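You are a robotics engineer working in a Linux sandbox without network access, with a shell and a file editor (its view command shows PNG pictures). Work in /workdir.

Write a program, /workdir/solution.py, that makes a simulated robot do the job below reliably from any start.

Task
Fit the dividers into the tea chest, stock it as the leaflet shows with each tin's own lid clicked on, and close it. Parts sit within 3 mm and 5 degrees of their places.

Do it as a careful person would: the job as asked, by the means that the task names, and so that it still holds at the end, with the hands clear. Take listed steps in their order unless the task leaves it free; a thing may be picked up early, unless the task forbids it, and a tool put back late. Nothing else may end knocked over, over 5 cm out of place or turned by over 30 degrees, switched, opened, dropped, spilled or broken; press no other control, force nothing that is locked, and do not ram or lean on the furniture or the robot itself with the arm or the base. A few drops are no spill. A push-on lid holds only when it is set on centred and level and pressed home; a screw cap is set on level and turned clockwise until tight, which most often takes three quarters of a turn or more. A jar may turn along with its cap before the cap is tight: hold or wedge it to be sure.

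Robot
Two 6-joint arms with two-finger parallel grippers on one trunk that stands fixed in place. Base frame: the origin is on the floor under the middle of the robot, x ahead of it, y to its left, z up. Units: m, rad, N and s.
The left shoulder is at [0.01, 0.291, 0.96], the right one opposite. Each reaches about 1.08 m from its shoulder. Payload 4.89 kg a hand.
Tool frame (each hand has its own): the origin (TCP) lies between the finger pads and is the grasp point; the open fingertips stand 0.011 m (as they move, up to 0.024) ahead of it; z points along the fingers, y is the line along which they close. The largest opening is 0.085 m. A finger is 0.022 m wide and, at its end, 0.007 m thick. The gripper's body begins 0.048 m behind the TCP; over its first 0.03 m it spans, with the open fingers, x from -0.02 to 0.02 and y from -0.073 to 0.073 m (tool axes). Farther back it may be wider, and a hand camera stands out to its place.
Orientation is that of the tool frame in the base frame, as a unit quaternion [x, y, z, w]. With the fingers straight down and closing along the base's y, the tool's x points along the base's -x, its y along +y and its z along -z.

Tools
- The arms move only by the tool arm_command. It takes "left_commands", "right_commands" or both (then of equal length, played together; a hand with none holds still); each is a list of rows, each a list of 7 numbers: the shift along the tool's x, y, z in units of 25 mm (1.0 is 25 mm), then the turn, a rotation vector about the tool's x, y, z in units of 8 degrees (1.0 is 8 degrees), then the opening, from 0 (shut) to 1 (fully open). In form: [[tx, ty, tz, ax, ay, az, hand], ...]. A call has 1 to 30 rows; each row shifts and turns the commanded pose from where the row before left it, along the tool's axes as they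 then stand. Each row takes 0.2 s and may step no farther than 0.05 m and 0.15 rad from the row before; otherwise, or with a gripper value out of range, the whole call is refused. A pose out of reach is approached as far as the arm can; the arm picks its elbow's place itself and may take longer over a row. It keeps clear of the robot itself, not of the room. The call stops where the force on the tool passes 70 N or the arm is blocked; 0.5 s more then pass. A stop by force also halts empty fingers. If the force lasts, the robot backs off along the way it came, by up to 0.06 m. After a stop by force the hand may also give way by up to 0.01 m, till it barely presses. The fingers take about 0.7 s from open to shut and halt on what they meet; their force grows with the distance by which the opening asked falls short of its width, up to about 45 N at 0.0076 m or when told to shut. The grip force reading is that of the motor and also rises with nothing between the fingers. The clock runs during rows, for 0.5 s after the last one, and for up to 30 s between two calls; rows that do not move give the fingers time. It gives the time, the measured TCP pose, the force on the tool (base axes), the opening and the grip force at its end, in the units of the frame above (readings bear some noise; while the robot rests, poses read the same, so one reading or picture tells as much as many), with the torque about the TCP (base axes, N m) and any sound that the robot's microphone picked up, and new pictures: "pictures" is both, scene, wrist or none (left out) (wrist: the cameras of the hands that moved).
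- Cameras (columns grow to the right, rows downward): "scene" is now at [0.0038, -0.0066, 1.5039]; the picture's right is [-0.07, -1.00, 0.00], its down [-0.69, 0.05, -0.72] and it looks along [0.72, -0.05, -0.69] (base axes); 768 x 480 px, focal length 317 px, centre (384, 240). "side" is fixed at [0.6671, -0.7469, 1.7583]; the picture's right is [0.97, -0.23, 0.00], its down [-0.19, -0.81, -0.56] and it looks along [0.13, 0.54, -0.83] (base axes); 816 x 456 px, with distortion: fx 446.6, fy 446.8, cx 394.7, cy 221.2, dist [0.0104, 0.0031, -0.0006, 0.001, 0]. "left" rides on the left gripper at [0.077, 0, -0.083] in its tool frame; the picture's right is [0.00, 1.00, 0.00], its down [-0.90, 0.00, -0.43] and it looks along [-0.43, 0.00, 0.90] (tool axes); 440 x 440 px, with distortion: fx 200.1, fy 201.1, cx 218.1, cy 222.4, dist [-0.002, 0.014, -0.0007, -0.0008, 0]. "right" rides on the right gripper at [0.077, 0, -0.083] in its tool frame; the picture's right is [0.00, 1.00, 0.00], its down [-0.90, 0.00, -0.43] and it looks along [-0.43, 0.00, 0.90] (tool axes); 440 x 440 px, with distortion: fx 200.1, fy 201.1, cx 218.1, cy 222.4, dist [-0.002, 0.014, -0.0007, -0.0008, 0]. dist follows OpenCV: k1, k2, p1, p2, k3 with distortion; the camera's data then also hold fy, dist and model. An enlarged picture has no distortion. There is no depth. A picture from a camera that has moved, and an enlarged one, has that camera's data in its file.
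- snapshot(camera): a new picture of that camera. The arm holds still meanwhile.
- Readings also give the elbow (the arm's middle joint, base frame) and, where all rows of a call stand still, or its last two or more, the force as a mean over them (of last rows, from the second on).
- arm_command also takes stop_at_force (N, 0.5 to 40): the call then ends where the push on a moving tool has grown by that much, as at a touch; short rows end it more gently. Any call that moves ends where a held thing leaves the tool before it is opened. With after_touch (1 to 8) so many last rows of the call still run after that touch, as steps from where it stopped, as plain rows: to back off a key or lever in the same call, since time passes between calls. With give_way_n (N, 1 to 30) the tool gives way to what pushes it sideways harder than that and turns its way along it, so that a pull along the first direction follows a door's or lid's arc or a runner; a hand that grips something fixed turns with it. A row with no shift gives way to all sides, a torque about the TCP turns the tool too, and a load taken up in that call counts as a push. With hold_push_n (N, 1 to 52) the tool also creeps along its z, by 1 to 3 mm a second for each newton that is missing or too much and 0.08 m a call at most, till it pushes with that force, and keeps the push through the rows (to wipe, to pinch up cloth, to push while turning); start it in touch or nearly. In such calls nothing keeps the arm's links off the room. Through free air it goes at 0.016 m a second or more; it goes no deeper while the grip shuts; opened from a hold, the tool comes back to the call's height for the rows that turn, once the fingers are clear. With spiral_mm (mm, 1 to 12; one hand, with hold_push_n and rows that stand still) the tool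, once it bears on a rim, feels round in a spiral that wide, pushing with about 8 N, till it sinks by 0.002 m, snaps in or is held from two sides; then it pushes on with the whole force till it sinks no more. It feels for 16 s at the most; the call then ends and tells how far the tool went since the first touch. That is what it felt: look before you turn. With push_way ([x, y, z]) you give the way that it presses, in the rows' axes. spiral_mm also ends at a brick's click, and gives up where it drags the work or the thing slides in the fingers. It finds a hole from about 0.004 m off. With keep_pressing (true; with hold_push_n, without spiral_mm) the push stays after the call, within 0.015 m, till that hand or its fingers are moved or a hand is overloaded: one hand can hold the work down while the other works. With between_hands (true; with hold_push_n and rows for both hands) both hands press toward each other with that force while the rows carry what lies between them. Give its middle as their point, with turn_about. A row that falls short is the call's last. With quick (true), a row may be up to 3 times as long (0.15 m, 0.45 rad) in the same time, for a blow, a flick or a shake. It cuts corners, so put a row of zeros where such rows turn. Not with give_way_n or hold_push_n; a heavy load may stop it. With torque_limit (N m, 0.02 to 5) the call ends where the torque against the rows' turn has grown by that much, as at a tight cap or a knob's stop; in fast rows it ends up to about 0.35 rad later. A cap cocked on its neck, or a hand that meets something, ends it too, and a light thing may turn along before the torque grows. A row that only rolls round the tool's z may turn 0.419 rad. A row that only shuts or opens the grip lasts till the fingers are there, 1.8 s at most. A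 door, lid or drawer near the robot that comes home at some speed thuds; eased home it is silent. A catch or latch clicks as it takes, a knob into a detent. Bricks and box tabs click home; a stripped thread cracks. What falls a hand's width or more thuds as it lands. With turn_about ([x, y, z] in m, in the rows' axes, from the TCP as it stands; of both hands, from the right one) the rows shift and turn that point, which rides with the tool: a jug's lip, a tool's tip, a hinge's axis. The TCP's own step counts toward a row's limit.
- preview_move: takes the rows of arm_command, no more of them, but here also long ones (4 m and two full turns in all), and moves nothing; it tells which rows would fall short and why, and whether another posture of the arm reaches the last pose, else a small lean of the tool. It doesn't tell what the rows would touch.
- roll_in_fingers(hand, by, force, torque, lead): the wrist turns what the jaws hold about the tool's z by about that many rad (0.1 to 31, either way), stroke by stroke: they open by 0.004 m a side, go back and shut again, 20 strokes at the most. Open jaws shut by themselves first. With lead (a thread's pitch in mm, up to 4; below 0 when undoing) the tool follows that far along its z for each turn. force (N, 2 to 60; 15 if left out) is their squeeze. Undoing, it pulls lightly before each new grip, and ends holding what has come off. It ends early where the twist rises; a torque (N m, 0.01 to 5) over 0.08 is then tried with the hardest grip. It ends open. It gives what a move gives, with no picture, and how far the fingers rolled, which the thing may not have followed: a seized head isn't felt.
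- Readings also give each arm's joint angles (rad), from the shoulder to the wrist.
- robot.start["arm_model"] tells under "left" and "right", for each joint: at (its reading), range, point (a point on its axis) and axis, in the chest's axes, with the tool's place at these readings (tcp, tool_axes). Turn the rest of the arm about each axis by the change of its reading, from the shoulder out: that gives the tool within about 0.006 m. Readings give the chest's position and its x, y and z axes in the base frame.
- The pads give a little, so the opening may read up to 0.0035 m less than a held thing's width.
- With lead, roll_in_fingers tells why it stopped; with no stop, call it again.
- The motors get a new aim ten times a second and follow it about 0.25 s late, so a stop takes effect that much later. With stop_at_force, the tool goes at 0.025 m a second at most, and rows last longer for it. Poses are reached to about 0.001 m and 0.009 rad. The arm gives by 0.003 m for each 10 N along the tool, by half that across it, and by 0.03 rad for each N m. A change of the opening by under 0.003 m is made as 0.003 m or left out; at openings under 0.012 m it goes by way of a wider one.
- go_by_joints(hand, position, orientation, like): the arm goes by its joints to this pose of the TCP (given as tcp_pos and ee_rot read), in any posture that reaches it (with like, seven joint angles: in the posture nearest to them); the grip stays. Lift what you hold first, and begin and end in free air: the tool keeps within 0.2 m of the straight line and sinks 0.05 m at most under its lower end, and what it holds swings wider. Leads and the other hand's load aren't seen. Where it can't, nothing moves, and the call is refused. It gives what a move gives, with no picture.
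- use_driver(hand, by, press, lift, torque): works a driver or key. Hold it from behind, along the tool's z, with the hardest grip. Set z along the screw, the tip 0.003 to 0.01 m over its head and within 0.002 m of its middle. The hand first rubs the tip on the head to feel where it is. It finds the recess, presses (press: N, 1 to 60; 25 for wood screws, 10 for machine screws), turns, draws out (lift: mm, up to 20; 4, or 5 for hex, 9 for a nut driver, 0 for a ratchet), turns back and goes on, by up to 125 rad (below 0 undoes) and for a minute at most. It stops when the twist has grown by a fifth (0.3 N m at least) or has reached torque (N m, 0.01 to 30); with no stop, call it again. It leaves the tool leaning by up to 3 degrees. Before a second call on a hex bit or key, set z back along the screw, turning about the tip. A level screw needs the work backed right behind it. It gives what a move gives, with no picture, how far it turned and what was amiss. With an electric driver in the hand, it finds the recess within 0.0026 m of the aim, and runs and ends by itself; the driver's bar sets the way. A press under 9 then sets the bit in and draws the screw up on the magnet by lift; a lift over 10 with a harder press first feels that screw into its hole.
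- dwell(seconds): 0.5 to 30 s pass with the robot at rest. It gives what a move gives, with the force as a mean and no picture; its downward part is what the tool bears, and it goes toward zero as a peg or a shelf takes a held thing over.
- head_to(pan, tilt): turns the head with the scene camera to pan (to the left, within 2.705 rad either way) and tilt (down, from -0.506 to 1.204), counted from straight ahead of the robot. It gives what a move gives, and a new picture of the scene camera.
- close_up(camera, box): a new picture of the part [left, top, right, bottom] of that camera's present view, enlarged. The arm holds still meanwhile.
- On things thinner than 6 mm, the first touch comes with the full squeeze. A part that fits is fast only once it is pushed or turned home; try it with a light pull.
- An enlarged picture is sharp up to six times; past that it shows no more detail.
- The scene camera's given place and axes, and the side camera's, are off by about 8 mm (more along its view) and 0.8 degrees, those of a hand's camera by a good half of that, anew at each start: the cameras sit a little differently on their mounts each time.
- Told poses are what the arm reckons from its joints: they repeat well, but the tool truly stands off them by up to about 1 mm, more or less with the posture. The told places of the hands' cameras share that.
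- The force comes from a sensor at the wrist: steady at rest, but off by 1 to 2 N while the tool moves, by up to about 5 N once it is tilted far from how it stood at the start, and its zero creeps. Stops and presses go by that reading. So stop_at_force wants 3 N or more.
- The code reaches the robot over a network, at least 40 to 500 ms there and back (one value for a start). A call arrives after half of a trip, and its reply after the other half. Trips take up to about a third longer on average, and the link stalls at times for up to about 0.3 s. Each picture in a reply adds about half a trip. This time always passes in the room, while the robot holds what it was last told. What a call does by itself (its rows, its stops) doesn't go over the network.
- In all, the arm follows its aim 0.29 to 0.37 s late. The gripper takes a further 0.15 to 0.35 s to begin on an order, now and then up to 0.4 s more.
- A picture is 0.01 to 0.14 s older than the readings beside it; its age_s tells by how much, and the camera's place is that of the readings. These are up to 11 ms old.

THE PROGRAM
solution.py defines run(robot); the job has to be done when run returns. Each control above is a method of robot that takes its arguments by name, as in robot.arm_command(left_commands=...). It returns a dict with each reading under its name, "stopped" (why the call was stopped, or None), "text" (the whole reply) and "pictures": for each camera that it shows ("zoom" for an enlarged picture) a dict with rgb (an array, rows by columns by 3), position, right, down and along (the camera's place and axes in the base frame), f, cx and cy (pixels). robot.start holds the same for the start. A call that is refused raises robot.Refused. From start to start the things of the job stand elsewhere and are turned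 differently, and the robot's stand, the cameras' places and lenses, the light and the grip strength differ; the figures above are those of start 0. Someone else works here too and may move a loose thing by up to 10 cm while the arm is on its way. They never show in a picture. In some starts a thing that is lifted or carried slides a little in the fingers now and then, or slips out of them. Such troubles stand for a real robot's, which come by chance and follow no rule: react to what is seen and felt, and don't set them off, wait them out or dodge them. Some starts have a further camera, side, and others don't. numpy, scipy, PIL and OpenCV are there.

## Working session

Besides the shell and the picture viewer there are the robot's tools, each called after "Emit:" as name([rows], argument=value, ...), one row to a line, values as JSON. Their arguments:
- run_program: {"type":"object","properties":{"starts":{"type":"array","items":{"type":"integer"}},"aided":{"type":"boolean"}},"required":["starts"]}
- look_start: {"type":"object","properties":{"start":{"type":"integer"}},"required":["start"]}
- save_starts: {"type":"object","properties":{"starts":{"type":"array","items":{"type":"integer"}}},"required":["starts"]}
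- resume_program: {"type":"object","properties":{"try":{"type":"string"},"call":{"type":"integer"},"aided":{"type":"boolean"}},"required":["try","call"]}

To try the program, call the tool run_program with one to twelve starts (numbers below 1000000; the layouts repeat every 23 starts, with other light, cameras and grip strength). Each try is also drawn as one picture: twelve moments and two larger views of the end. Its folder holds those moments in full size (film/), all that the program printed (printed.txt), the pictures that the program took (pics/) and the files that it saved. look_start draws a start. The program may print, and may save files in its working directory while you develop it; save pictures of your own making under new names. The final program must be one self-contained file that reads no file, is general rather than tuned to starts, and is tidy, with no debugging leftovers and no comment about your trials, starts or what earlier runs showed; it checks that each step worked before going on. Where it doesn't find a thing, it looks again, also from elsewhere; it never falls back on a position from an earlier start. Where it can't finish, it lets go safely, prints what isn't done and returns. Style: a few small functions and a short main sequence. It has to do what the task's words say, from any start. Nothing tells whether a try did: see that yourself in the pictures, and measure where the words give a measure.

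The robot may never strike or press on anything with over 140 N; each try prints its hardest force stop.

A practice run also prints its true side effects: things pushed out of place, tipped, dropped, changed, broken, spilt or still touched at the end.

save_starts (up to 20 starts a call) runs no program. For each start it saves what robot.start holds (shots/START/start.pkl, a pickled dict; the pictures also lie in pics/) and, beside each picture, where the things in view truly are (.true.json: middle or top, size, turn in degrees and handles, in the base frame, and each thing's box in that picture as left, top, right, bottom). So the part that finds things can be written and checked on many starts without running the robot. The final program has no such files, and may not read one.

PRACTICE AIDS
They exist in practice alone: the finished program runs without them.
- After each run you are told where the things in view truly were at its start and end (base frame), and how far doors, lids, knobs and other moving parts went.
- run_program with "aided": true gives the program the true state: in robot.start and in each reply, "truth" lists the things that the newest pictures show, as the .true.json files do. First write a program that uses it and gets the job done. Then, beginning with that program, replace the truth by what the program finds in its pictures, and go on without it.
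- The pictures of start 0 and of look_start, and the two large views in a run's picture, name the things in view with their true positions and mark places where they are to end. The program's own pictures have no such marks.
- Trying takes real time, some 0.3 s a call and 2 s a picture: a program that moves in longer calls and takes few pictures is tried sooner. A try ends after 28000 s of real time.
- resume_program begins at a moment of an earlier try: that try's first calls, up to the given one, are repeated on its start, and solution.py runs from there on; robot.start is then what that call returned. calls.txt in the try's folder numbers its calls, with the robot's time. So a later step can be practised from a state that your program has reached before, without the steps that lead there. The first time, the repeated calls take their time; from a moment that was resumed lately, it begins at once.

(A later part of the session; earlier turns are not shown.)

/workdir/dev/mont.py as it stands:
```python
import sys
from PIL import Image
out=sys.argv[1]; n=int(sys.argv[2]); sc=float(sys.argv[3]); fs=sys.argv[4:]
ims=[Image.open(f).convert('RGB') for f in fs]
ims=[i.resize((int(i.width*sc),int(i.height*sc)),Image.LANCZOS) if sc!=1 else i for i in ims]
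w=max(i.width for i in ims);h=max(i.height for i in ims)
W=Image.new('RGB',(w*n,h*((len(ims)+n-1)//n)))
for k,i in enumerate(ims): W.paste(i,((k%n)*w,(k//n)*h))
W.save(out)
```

View /workdir/dev/m.png

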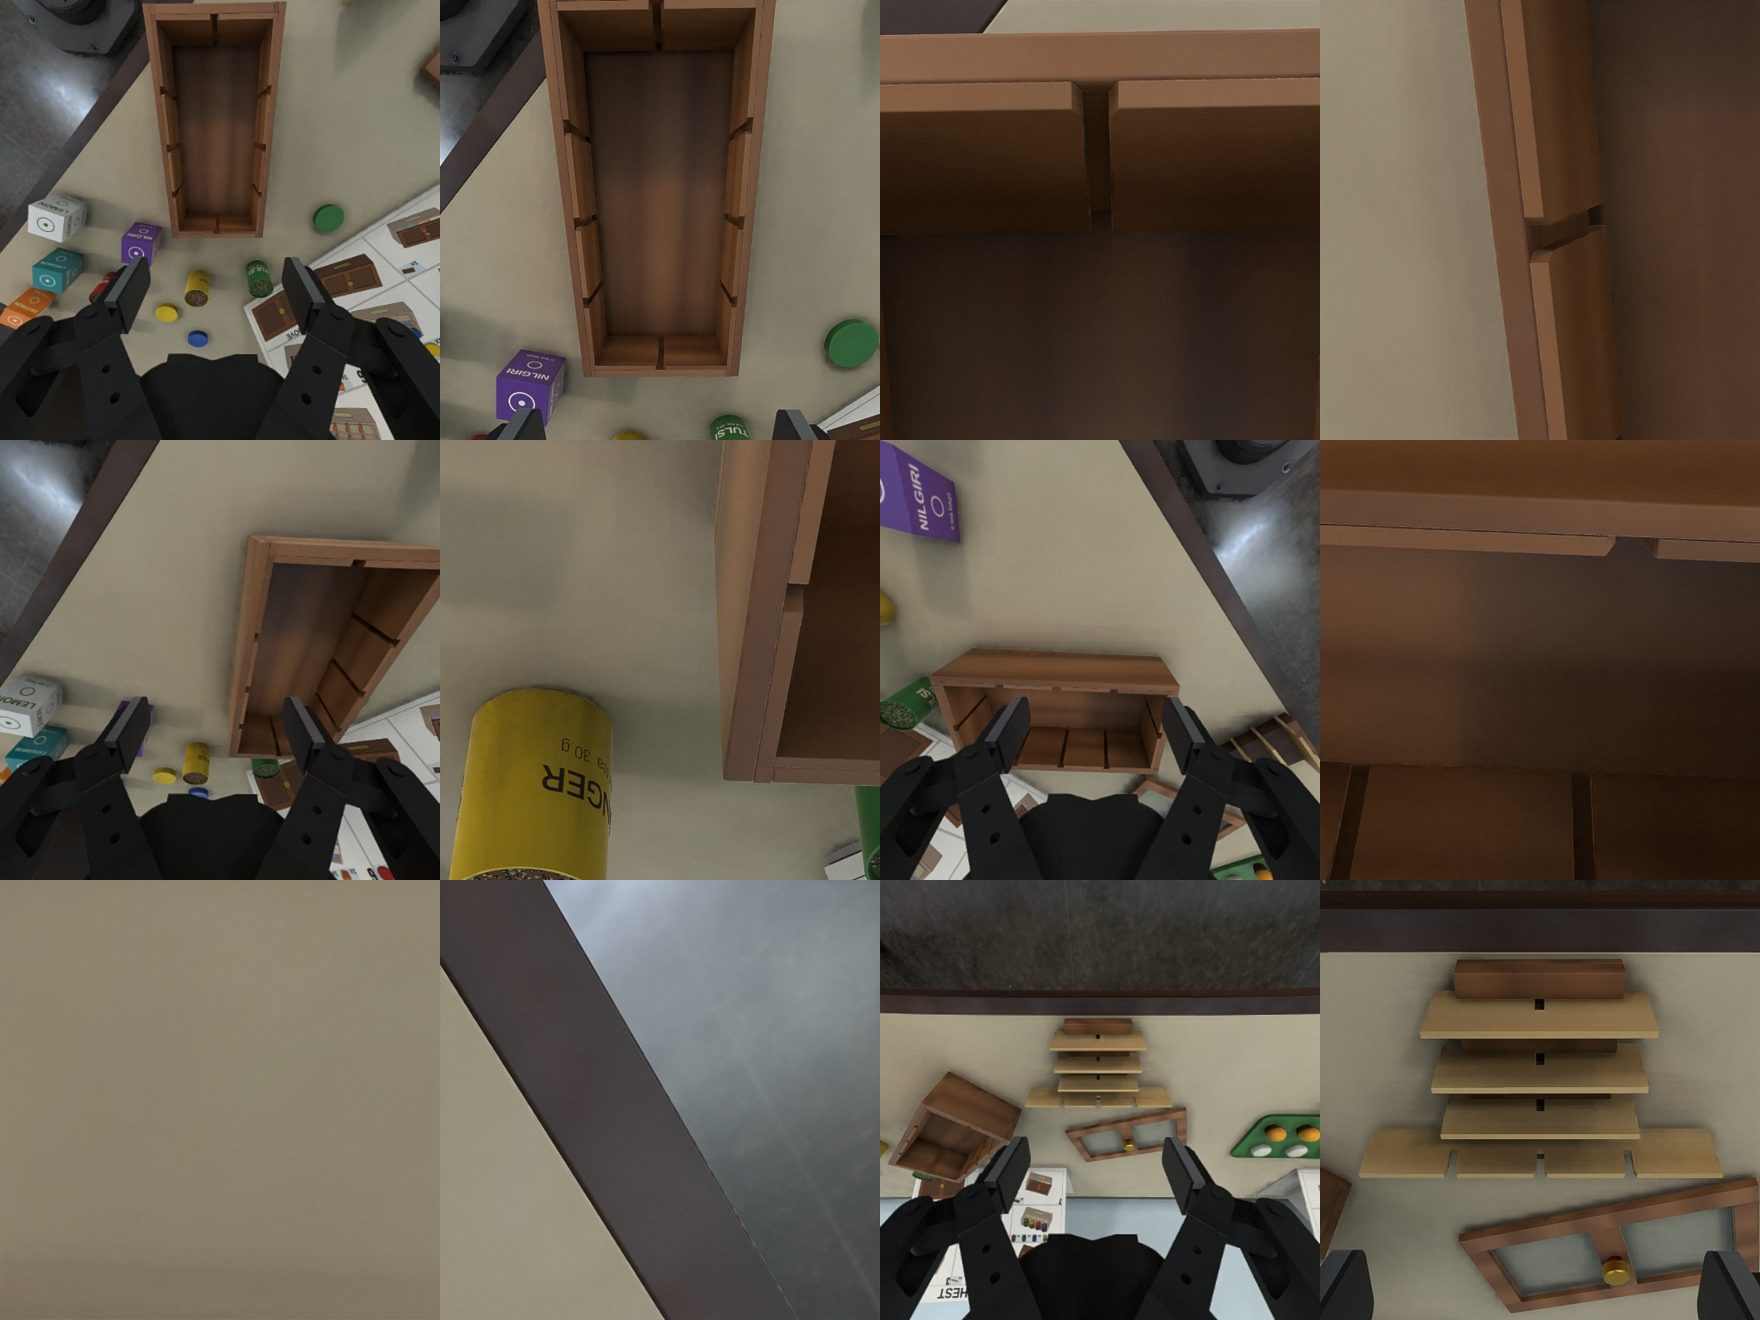

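```bash
cd /workdir; P=runs/005_start2/pics; python3 dev/mont.py dev/m.png 4 1 $P/029_zoom.png $P/030_zoom.png $P/034_zoom.png $P/039_zoom.png $P/040_zoom.png $P/049_zoom.png $P/050_zoom.png $P/054_zoom.png $P/058_right.png $P/059_zoom.png $P/048_right.png $P/053_right.png
```

```text
(no output)
```

View /workdir/dev/m.png

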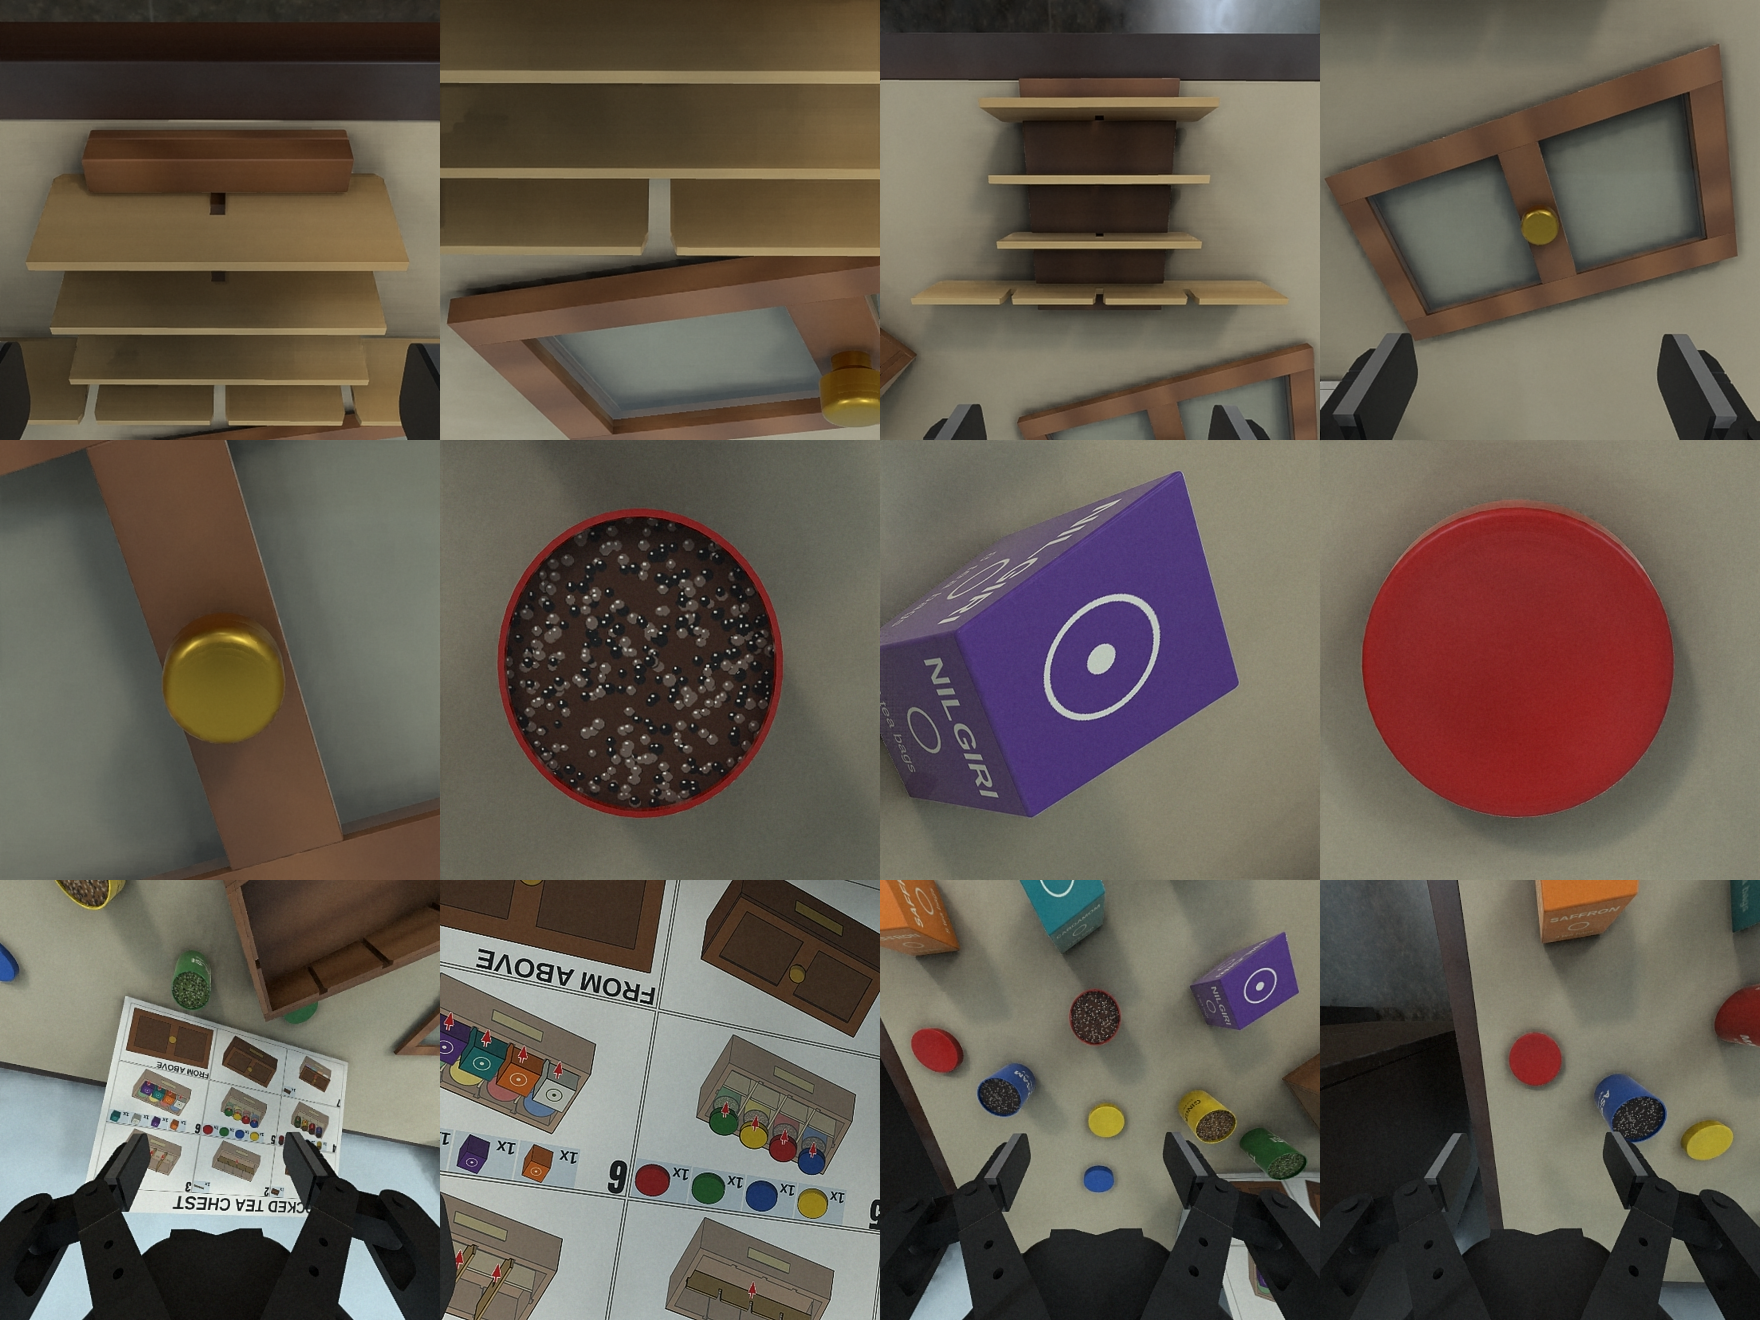

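```bash
cd /workdir; cat > dev/geo.py <<'E'
import json,numpy as np,cv2
from PIL import Image,ImageDraw
def load(f):
    f=f.replace('.png','')
    p=json.load(open(f+'.json'))
    for k in ('position','right','down','along','dist'):
        if k in p: p[k]=np.array(p[k],float)
    p['rgb']=np.array(Image.open(f+'.png').convert('RGB'))
    return p
def proj(p,X):
    d=np.asarray(X,float)-p['position']; z=d@p['along']
    x=(d@p['right'])/z; y=(d@p['down'])/z
    if 'dist' in p:
        k1,k2,p1,p2,k3=p['dist']; r2=x*x+y*y; s=1+k1*r2+k2*r2*r2+k3*r2**3
        x,y=x*s+2*p1*x*y+p2*(r2+2*x*x), y*s+p1*(r2+2*y*y)+2*p2*x*y
    return np.stack([p['cx']+p['f']*x,p['cy']+p.get('fy',p['f'])*y],-1)
def rect(p,O,ex,ey,xr,yr,res,grid=5,gain=1.0):
    xs=np.arange(xr[0],xr[1],res); ys=np.arange(yr[1],yr[0],-res)
    X=np.asarray(O)+xs[None,:,None]*np.asarray(ex)/1000+ys[:,None,None]*np.asarray(ey)/1000
    uv=proj(p,X).astype(np.float32)-0.5
    im=cv2.remap(p['rgb'],uv[...,0],uv[...,1],cv2.INTER_CUBIC)
    im=Image.fromarray(np.clip(im*gain,0,255).astype(np.uint8)); d=ImageDraw.Draw(im)
    for x in np.arange(np.ceil(xr[0]/grid)*grid,xr[1],grid):
        u=(x-xr[0])/res; d.line([u,0,u,8],fill='cyan'); d.text((u+1,8),'%g'%x,fill='cyan')
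    for y in np.arange(np.ceil(yr[0]/grid)*grid,yr[1],grid):
        v=(yr[1]-y)/res; d.line([0,v,8,v],fill='cyan'); d.text((9,v-4),'%g'%y,fill='cyan')
    for x in np.arange(np.ceil(xr[0]/grid)*grid,xr[1],grid):
        for y in np.arange(np.ceil(yr[0]/grid)*grid,yr[1],grid):
            d.point(((x-xr[0])/res,(yr[1]-y)/res),fill='cyan')
    return im
E
cat > solution.py <<'E'
import numpy as np
from scipy.spatial.transform import Rotation as Rot
def tool(yaw,pitch=0,roll=0):
    return Rot.from_euler('z',yaw,degrees=True)*Rot.from_euler('y',-pitch,degrees=True)*Rot.from_euler('x',roll,degrees=True)*Rot.from_quat([0,1,0,0])
def run(robot):
    def proj(p,X):
        d=np.array(X)-p['position']; z=d@p['along']
        return p['cx']+p['f']*(d@p['right'])/z, p['cy']+p['f']*(d@p['down'])/z, z
    def go(h,pos,R):
        try:
            r=robot.go_by_joints(hand=h,position=list(map(float,pos)),orientation=R.as_quat().tolist())
        except robot.Refused as e:
            print('refused',e); return None
        robot.dwell(seconds=0.5)
        r=robot.snapshot(camera=h)
        return r['pictures'][h]
    def zoom(h,p,X,size):
        if p is None: return
        u,v,z=proj(p,X); s=max(37,p['f']*size/z/2)
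        b=[int(max(0,u-s)),int(max(0,v-s)),int(min(440,u+s)),int(min(440,v+s))]
        try: robot.close_up(camera=h,box=b)
        except robot.Refused as e: print('refused',e,b)
    C=np.array([0.723,0.16,0.814]); a=np.radians(10); ex=np.array([np.cos(a),np.sin(a),0]); ey=np.array([-np.sin(a),np.cos(a),0])
    go('right',[0.5,-0.4,1.0],tool(0))
    for yaw in (10,100,-80,170):
        R=tool(yaw)
        p=go('left',C+[0,0,0.17]-R.apply([0.04,0,0]),R); zoom('left',p,C,0.28)
        if yaw in (10,100):
            zoom('left',p,C-ex*0.115,0.06); zoom('left',p,C+ex*0.115,0.06); zoom('left',p,C+ey*0.055,0.06); zoom('left',p,C+ey*0.055+ex*0.11,0.06)
    # gripper seen by the other hand
    go('left',[0.6,0.1,1.05],tool(0))
    R=tool(90,80)
    for yaw in (90,0):
        go('left',[0.6,0.1,1.05],tool(yaw))
        p=go('right',[0.6,-0.12,1.13],R)
        for o in (1,0.55,0):
            robot.arm_command(left_commands=[[0,0,0,0,0,0,o]]*5)
            r=robot.snapshot(camera='right'); print(r['left_opening'])
            zoom('right',r['pictures']['right'],[0.6,0.1,1.09],0.18)
            if yaw==90: robot.snapshot(camera='left')
        robot.arm_command(left_commands=[[0,0,0,0,0,0,1]]*2)
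E
```

```text
(no output)
```

Emit:
run_program(starts=[7])

```text
start 7: the program crashed; ended at 55 s after 38 calls; force stops 0; side effects: none; picture: runs/006_start7/film.png
truly, at the start (base frame, m): tea chest middle [0.723, 0.16, 0.777], turned 10.0 degrees; long divider middle [0.73, 0.485, 0.768], turned -83.0 degrees; short divider middle [0.628, 0.473, 0.768], turned -83.0 degrees; short divider middle [0.662, 0.477, 0.768], turned -83.0 degrees; short divider middle [0.696, 0.481, 0.768], turned -83.0 degrees; red tea tin middle [0.951, -0.211, 0.768], turned 89.0 degrees; green tea tin middle [0.852, -0.042, 0.768], turned -128.0 degrees; blue tea tin middle [0.648, -0.227, 0.768], turned 149.0 degrees; yellow tea tin middle [0.795, -0.143, 0.768], turned -69.0 degrees; teal tea bag carton middle [0.726, 0.014, 0.77], turned 26.0 degrees; white tea bag carton middle [0.684, -0.069, 0.77], turned -60.0 degrees; purple tea bag carton middle [0.731, -0.303, 0.77], turned -8.0 degrees; orange tea bag carton middle [0.979, -0.093, 0.77], turned -35.0 degrees; tea chest lid middle [0.876, 0.444, 0.757], turned -91.0 degrees; red tin lid middle [0.964, -0.304, 0.745], turned 15.0 degrees; green tin lid middle [0.904, 0.253, 0.745], turned 80.0 degrees
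truly, at the end (base frame, m): tea chest middle [0.723, 0.16, 0.777], turned 10.0 degrees; long divider middle [0.73, 0.485, 0.768], turned -83.0 degrees; short divider middle [0.628, 0.473, 0.768], turned -83.0 degrees; short divider middle [0.662, 0.477, 0.768], turned -83.0 degrees; short divider middle [0.696, 0.481, 0.768], turned -83.0 degrees; red tea tin middle [0.951, -0.211, 0.768], turned 89.0 degrees; green tea tin middle [0.852, -0.042, 0.768], turned -128.0 degrees; blue tea tin middle [0.648, -0.227, 0.768], turned 149.0 degrees; yellow tea tin middle [0.795, -0.143, 0.768], turned -69.0 degrees; teal tea bag carton middle [0.726, 0.014, 0.77], turned 26.0 degrees; white tea bag carton middle [0.684, -0.069, 0.77], turned -60.0 degrees; purple tea bag carton middle [0.731, -0.303, 0.77], turned -8.0 degrees; orange tea bag carton middle [0.979, -0.093, 0.77], turned -35.0 degrees; tea chest lid middle [0.876, 0.444, 0.757], turned -91.0 degrees; red tin lid middle [0.964, -0.304, 0.745], turned 15.0 degrees; green tin lid middle [0.904, 0.253, 0.745], turned 80.0 degrees
Traceback (most recent call last):
  File "solution.py", line 38, in run
    r=robot.snapshot(camera='right'); print(r['left_opening'])
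                                            ~^^^^^^^^^^^^^^^^
KeyError: 'left_opening'
```

```bash
cd /workdir; cat runs/006_start7/printed.txt | head; ls runs/006_start7/pics/*.png | xargs -n1 basename | tr '\n' ' '; cat runs/006_start7/calls.txt | tr '\n' ';'; python3 dev/mont.py dev/m.png 4 1 $(ls runs/006_start7/pics/*zoom.png | head -12)
```

```text
Traceback (most recent call last):
  File "solution.py", line 38, in run
    r=robot.snapshot(camera='right'); print(r['left_opening'])
                                            ~^^^^^^^^^^^^^^^^
KeyError: 'left_opening'
000_left.png 000_right.png 000_scene.png 000_side.png 003_right.png 007_left.png 008_zoom.png 009_zoom.png 010_zoom.png 011_zoom.png 012_zoom.png 016_left.png 017_zoom.png 018_zoom.png 019_zoom.png 020_zoom.png 021_zoom.png 026_left.png 027_zoom.png 031_left.png 032_zoom.png 036_left.png 040_left.png 044_right.png 046_right.png 1 1.8 s go_by_joints;2 3.2 s dwell;3 3.7 s snapshot;4 5.8 s go_by_joints;5 7.3 s dwell;6 7.7 s snapshot;7 8.3 s close_up;8 9.0 s close_up;9 9.6 s close_up;10 10.2 s close_up;11 10.8 s close_up;12 14.0 s go_by_joints;13 15.5 s dwell;14 15.9 s snapshot;15 16.6 s close_up;16 17.3 s close_up;17 17.9 s close_up;18 18.5 s close_up;19 19.1 s close_up;20 24.0 s go_by_joints;21 25.4 s dwell;22 25.9 s snapshot;23 26.5 s close_up;24 32.0 s go_by_joints;25 33.5 s dwell;26 33.9 s snapshot;27 34.5 s close_up;28 39.1 s go_by_joints;29 40.5 s dwell;30 41.0 s snapshot;31 44.2 s go_by_joints;32 45.6 s dwell;33 46.0 s snapshot;34 49.7 s go_by_joints;35 51.1 s dwell;36 51.6 s snapshot;37 53.9 s arm_command;38 54.3 s snapshot;
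```

View /workdir/dev/m.png

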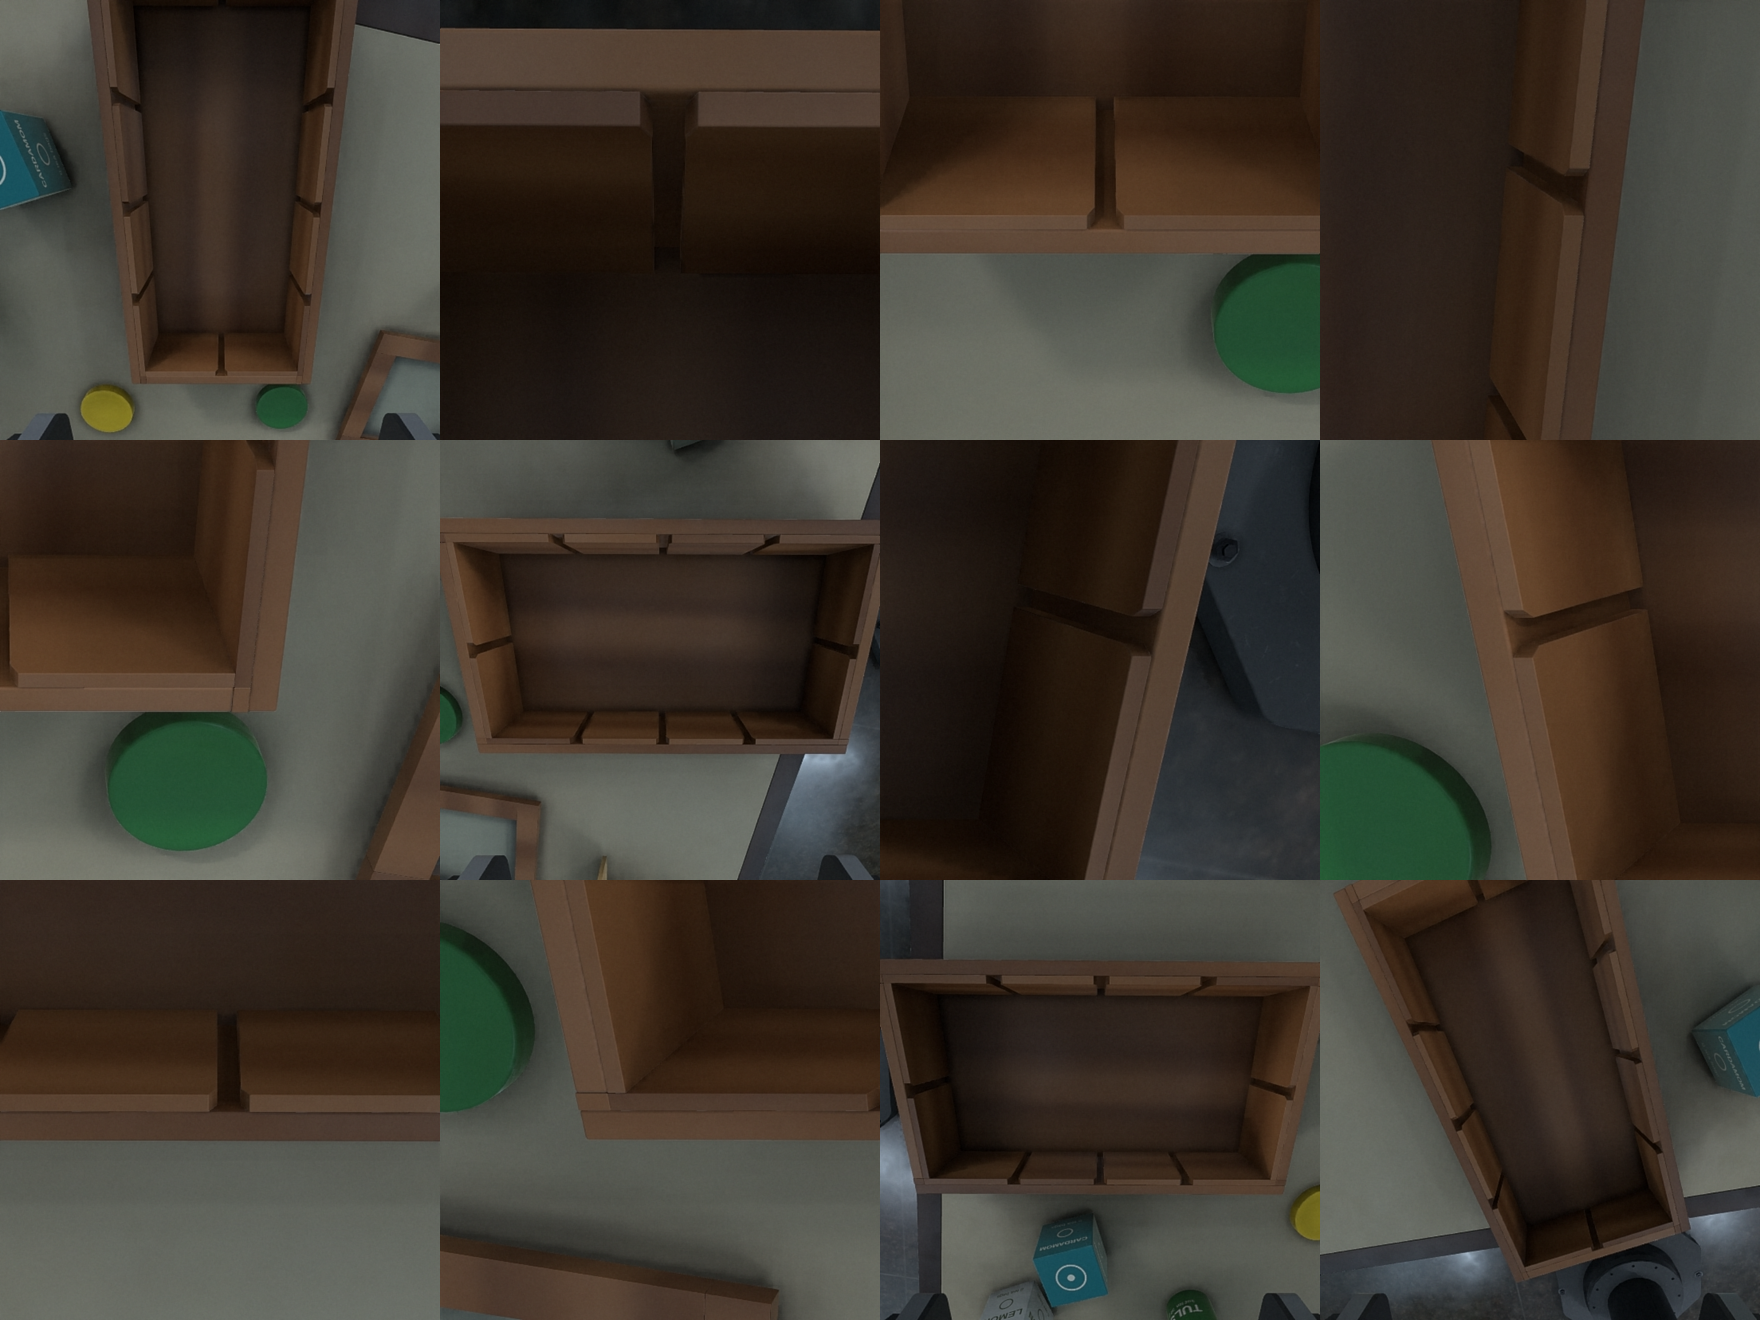

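```bash
cd /workdir; cat > dev/t1.py <<'E'
import sys; sys.path.insert(0,'/workdir/dev')
from geo import *
P='runs/006_start7/pics/'
C=np.array([0.723,0.16,0.814]); a=np.radians(10); ex=np.array([np.cos(a),np.sin(a),0]); ey=np.array([-np.sin(a),np.cos(a),0])
ims=[]
ims.append(rect(load(P+'009_zoom'),C,ex,ey,(-135,-85),(-25,25),0.1,gain=1.8))
ims.append(rect(load(P+'010_zoom'),C,ex,ey,(85,135),(-25,25),0.1,gain=1.8))
ims.append(rect(load(P+'011_zoom'),C,ex,ey,(-25,25),(30,80),0.1,gain=1.8))
ims.append(rect(load(P+'021_zoom'),C,ex,ey,(85,135),(30,80),0.1,gain=1.8))
ims.append(rect(load(P+'017_zoom'),C,ex,ey,(-140,140),(-75,75),0.28,grid=10,gain=1.8))
W=Image.new('RGB',(1500,1040))
for i in range(3): W.paste(ims[i],(i*500,0))
W.paste(ims[3],(0,500)); W.paste(ims[4],(500,500))
W.save('dev/m.png')
E
python3 dev/t1.py
```

```text
(no output)
```

View /workdir/dev/m.png

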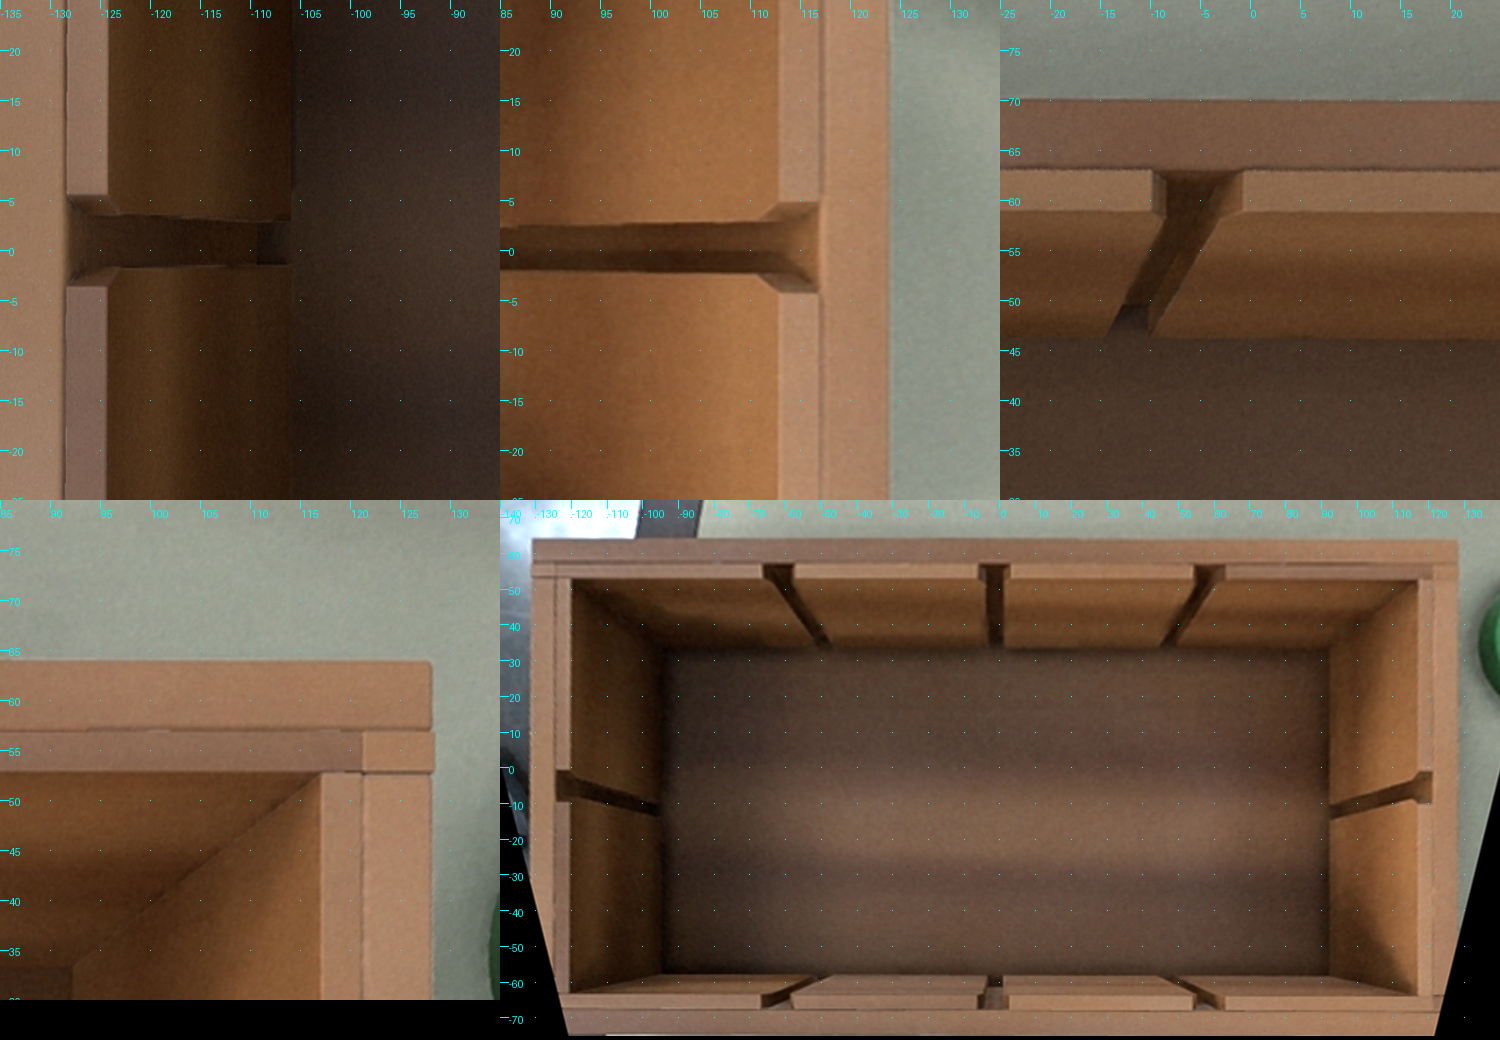

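```bash
cd /workdir; cat > dev/base.py <<'E'
import numpy as np
from scipy.spatial.transform import Rotation as Rot
def tool(yaw,pitch=0,roll=0):
    return (Rot.from_euler('z',yaw,degrees=True)*Rot.from_euler('y',-pitch,degrees=True)*Rot.from_euler('x',roll,degrees=True)*Rot.from_quat([0,1,0,0])).as_matrix()
class Arm:
    def __init__(s,robot,h):
        s.robot=robot; s.h=h; s.r=robot.start; s.open=1.0
    @property
    def p(s): return np.array(s.r[s.h+'_tcp_pos'])
    @property
    def R(s): return Rot.from_quat(s.r[s.h+'_ee_rot']).as_matrix()
    def go(s,p,R=None,step=0.03,hold=1,**kw):
        p0,R0=s.p,s.R; R=R0 if R is None else R; p=np.array(p,float)
        rv=Rot.from_matrix(R0.T@R).as_rotvec()
        n=int(max(1,np.ceil(np.linalg.norm(p-p0)/step),np.ceil(np.linalg.norm(rv)/0.14)))
        rows=[]; Rc=R0
        for i in range(n):
            rows.append([*(Rc.T@(p-p0)/n/0.025),*(np.degrees(rv/n)/8),s.open]); Rc=Rc@Rot.from_rotvec(rv/n).as_matrix()
        rows+=[[0]*6+[s.open]]*hold
        for i in range(0,len(rows),30):
            s.r=s.robot.arm_command(**{s.h+'_commands':[[float(x) for x in r] for r in rows[i:i+30]]},**kw)
            if s.r['stopped']: break
        print(s.h,'t',s.r['t'],'p',s.p,'err',np.round((s.p-p)*1000,1),np.round(np.degrees(Rot.from_matrix(R.T@s.R).as_rotvec()),2),'F',s.r[s.h+'_wrist_force'],'o',s.r[s.h+'_opening'],s.r['stopped'])
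        return s.r
    def grip(s,w,n=1):
        s.open=w/0.085
        s.r=s.robot.arm_command(**{s.h+'_commands':[[0]*6+[s.open]]*n})
        print(s.h,'grip',w,s.r[s.h+'_opening'],s.r[s.h+'_grip_force'],s.r['t'])
    def snap(s): return s.robot.snapshot(camera=s.h)['pictures'][s.h]
    def zoom(s,X,size):
        c=s.p+s.R@[0.077,0,-0.083]; d=s.R.T@(np.array(X)-c); z=d@[-0.43,0,0.9]
        u=220+200*d[1]/z; v=220+200*(d@[-0.9,0,-0.43])/z; k=min(220,max(37,200*size/z/2))
        u=np.clip(u,k,440-k); v=np.clip(v,k,440-k)
        return s.robot.close_up(camera=s.h,box=[int(u-k),int(v-k),int(u+k),int(v+k)])
E
cat dev/base.py > solution.py; cat >> solution.py <<'E'
def run(robot):
    L,Rr=Arm(robot,'left'),Arm(robot,'right')
    print(robot.snapshot(camera='left').keys())
    L.go([0.6,0.1,1.05],tool(0))
    Rr.go([0.6,-0.2,1.05],tool(90,0)); Rr.go([0.6,-0.16,1.18],tool(90,100))
    for yaw in (90,0):
        L.go([0.6,0.1,1.05],tool(yaw))
        for o in (0.085,0.046,0):
            L.grip(o)
            Rr.zoom([0.6,0.1,1.10],0.2)
        Rr.zoom([0.6,0.1,1.045],0.06)
        Rr.zoom([0.6,0.1,1.15],0.4)
    # probes with shut fingers
    def probe(A,x,y,z0,z1):
        A.go([x,y,0.9],tool(0)); A.go([x,y,z0+0.024])
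        A.go([x,y,z1+0.024],step=0.002,stop_at_force=3,hold=0)
        print(A.r['text'].split('\n')[0:1],'tip z',A.p[2]-0.024)
        A.go([x,y,0.9])
    probe(L,0.63,0.33,0.75,0.73)
    probe(L,0.723,0.16,0.76,0.73)
    probe(L,0.876,0.444,0.785,0.76)
    probe(L,0.876,0.444+0.115,0.765,0.74)
    probe(L,0.904,0.253,0.76,0.74)
    # lid underside
    L.grip(0.07); L.go([0.904,0.253,0.765]); L.grip(0.04,2); L.go([0.904,0.253,0.85]); L.zoom(L.p+[0,0,-0.02],0.1)
    L.go([0.6,0.1,1.05],tool(0)); Rr.zoom(L.p+[0,0,-0.02],0.08)
    L.go([0.6,0.1,1.08],tool(-90,70)); Rr.zoom(L.p+L.R@[0,0,0.02],0.08)
    L.go([0.6,0.1,1.05],tool(0));L.go([0.904,0.253,0.85],tool(0)); L.go([0.904,0.253,0.7655]); L.grip(0.06); L.go([0.904,0.253,0.85])
    L.go([0.876,0.444,0.85]); L.go([0.876,0.444,0.78]); L.grip(0.0,2); L.go([0.876,0.444,0.88]); L.zoom(L.p+[0,0,-0.03],0.3)
    L.go([0.6,0.15,1.1],tool(0)); Rr.zoom(L.p+[0,0,-0.03],0.2); Rr.zoom(L.p+[0.06,-0.12,-0.035],0.05)
    L.go([0.6,0.1,1.1],tool(0,0,-45)); Rr.zoom(L.p+L.R@[0,0,0.03],0.3); Rr.zoom(L.p+L.R@[-0.06,-0.12,0.035],0.05)
    L.go([0.6,0.15,1.1],tool(0));L.go([0.876,0.444,0.88]);L.go([0.876,0.444,0.7805]); L.grip(0.04); L.go([0.876,0.444,0.88])
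    L.grip(0.025); L.go([0.73,0.485,0.85],tool(97)); L.go([0.73,0.485,0.80]); L.grip(0,2); L.go([0.73,0.485,0.88]); L.snap()
    L.go([0.6,0.1,1.1],tool(0));Rr.zoom(L.p+[0,0,-0.03],0.26);Rr.zoom(L.p+[0.09,0,-0.03],0.08)
    L.go([0.73,0.485,0.88],tool(97))
E
```

```text
(no output)
```

Emit:
run_program(starts=[7])

```text
start 7: the program ran to its end; ended at 173 s after 82 calls; force stops 0; side effects: wc long is still touched; picture: runs/007_start7/film.png
truly, at the start (base frame, m): tea chest middle [0.723, 0.16, 0.777], turned 10.0 degrees; long divider middle [0.73, 0.485, 0.768], turned -83.0 degrees; short divider middle [0.628, 0.473, 0.768], turned -83.0 degrees; short divider middle [0.662, 0.477, 0.768], turned -83.0 degrees; short divider middle [0.696, 0.481, 0.768], turned -83.0 degrees; red tea tin middle [0.951, -0.211, 0.768], turned 89.0 degrees; green tea tin middle [0.852, -0.042, 0.768], turned -128.0 degrees; blue tea tin middle [0.648, -0.227, 0.768], turned 149.0 degrees; yellow tea tin middle [0.795, -0.143, 0.768], turned -69.0 degrees; teal tea bag carton middle [0.726, 0.014, 0.77], turned 26.0 degrees; white tea bag carton middle [0.684, -0.069, 0.77], turned -60.0 degrees; purple tea bag carton middle [0.731, -0.303, 0.77], turned -8.0 degrees; orange tea bag carton middle [0.979, -0.093, 0.77], turned -35.0 degrees; tea chest lid middle [0.876, 0.444, 0.757], turned -91.0 degrees; red tin lid middle [0.964, -0.304, 0.745], turned 15.0 degrees; green tin lid middle [0.904, 0.253, 0.745], turned 80.0 degrees
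truly, at the end (base frame, m): tea chest middle [0.723, 0.16, 0.777], turned 10.0 degrees; long divider middle [0.73, 0.484, 0.847], turned -83.0 degrees; short divider middle [0.629, 0.473, 0.768], turned -83.0 degrees; short divider middle [0.662, 0.477, 0.768], turned -83.0 degrees; short divider middle [0.696, 0.481, 0.768], turned -83.0 degrees; red tea tin middle [0.951, -0.211, 0.768], turned 89.0 degrees; green tea tin middle [0.852, -0.042, 0.768], turned -128.0 degrees; blue tea tin middle [0.648, -0.227, 0.768], turned 149.0 degrees; yellow tea tin middle [0.795, -0.143, 0.768], turned -69.0 degrees; teal tea bag carton middle [0.726, 0.014, 0.77], turned 26.0 degrees; white tea bag carton middle [0.684, -0.069, 0.77], turned -60.0 degrees; purple tea bag carton middle [0.731, -0.303, 0.77], turned -8.0 degrees; orange tea bag carton middle [0.979, -0.093, 0.77], turned -35.0 degrees; tea chest lid middle [0.877, 0.444, 0.757], turned -90.0 degrees; red tin lid middle [0.964, -0.304, 0.745], turned 15.0 degrees; green tin lid middle [0.798, 0.2, 0.753], turned 71.0 degrees
err [-0.5  0.5  0.6] [0. 0. 0.] F [-0.5, -0.4, -0.4] o 0.0513 None
left t 99.5 p [0.6016 0.0987 1.0494] err [ 1.6 -1.3 -0.6] [ 0.11  0.23 -0.34] F [-0.3, 0.1, -0.3] o 0.0513 None
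left t 104.2 p [0.6    0.0999 1.0802] err [ 0.  -0.1  0.2] [-0.09  0.1   0.16] F [1.0, 0.9, -1.4] o 0.0513 None
left t 109.0 p [0.5989 0.0995 1.0503] err [-1.1 -0.5  0.3] [-0.23 -0.11  0.11] F [-0.3, 0.1, 0.0] o 0.0513 None
left t 112.3 p [0.8399 0.2209 0.8912] err [-64.1 -32.1  41.2] [0.34 0.11 0.11] F [-0.1, -0.6, 0.1] o 0.0408 stopped in row 12 (left hand): the held thing left the tool; the commanded pose is now the measured one
left t 114.6 p [0.9042 0.2525 0.7652] err [ 0.2 -0.5 -0.3] [-0.   -0.11  0.  ] F [0.0, 0.1, 0.4] o 0.0405 None
left grip 0.06 0.0603 0.1 116.3
left t 118.2 p [0.904  0.2534 0.8497] err [ 0.   0.4 -0.3] [0. 0. 0.] F [0.2, 0.0, -0.4] o 0.0609 None
left t 120.9 p [0.8753 0.4443 0.8499] err [-0.7  0.3 -0.1] [0. 0. 0.] F [0.1, -0.4, 0.2] o 0.0603 None
left t 122.8 p [0.8757 0.4431 0.7805] err [-0.3 -0.9  0.5] [0. 0. 0.] F [-0.3, -0.2, 0.5] o 0.0603 None
left grip 0.0 0.024 35.0 125.1
left t 127.1 p [0.8766 0.4444 0.8799] err [ 0.6  0.4 -0.1] [0. 0. 0.] F [-0.1, -0.4, -2.0] o 0.024 None
left t 132.3 p [0.6    0.1506 1.1005] err [0.  0.6 0.5] [0.34 0.   0.11] F [0.1, 0.3, -1.4] o 0.024 None
left t 136.1 p [0.6001 0.1002 1.0999] err [ 0.1  0.2 -0.1] [-0.08  0.12 -0.3 ] F [0.7, 0.2, -2.3] o 0.024 None
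left t 139.9 p [0.5998 0.1496 1.1006] err [-0.2 -0.4  0.6] [-0.34 -0.11 -0.11] F [0.1, -0.8, -1.7] o 0.024 None
left t 144.4 p [0.8771 0.4441 0.8795] err [ 1.1  0.1 -0.5] [-0.    0.11  0.  ] F [0.0, -0.3, -1.6] o 0.024 None
left t 146.5 p [0.8767 0.4431 0.7815] err [ 0.7 -0.9  1. ] [ 0.23 -0.11 -0.  ] F [0.1, -0.1, -0.6] o 0.024 None
left grip 0.04 0.0405 0.1 148.2
left t 150.3 p [0.8756 0.444  0.8794] err [-0.4  0.  -0.6] [0. 0. 0.] F [0.3, 0.0, -0.4] o 0.0405 None
left grip 0.025 0.0243 0.0 152.0
left t 155.9 p [0.7305 0.4854 0.8497] err [ 0.5  0.4 -0.3] [ 0.34 -0.3  -0.06] F [0.3, 0.1, 0.0] o 0.0243 None
left t 157.6 p [0.7296 0.485  0.7999] err [-0.4  0.  -0.1] [-0.    0.    0.09] F [-0.3, 0.1, 0.2] o 0.0243 None
left grip 0 0.0039 31.4 159.7
left t 161.6 p [0.7306 0.4852 0.8803] err [0.6 0.2 0.3] [0. 0. 0.] F [-0.1, -0.3, -0.8] o 0.0039 None
left t 166.7 p [0.5998 0.1008 1.1015] err [-0.2  0.8  1.5] [0.   0.23 0.11] F [0.4, 0.1, -0.4] o 0.0039 None
left t 172.4 p [0.7297 0.4846 0.879 ] err [-0.3 -0.4 -1. ] [-0.01  0.16 -0.06] F [0.1, -0.2, -0.2] o 0.0039 None
```

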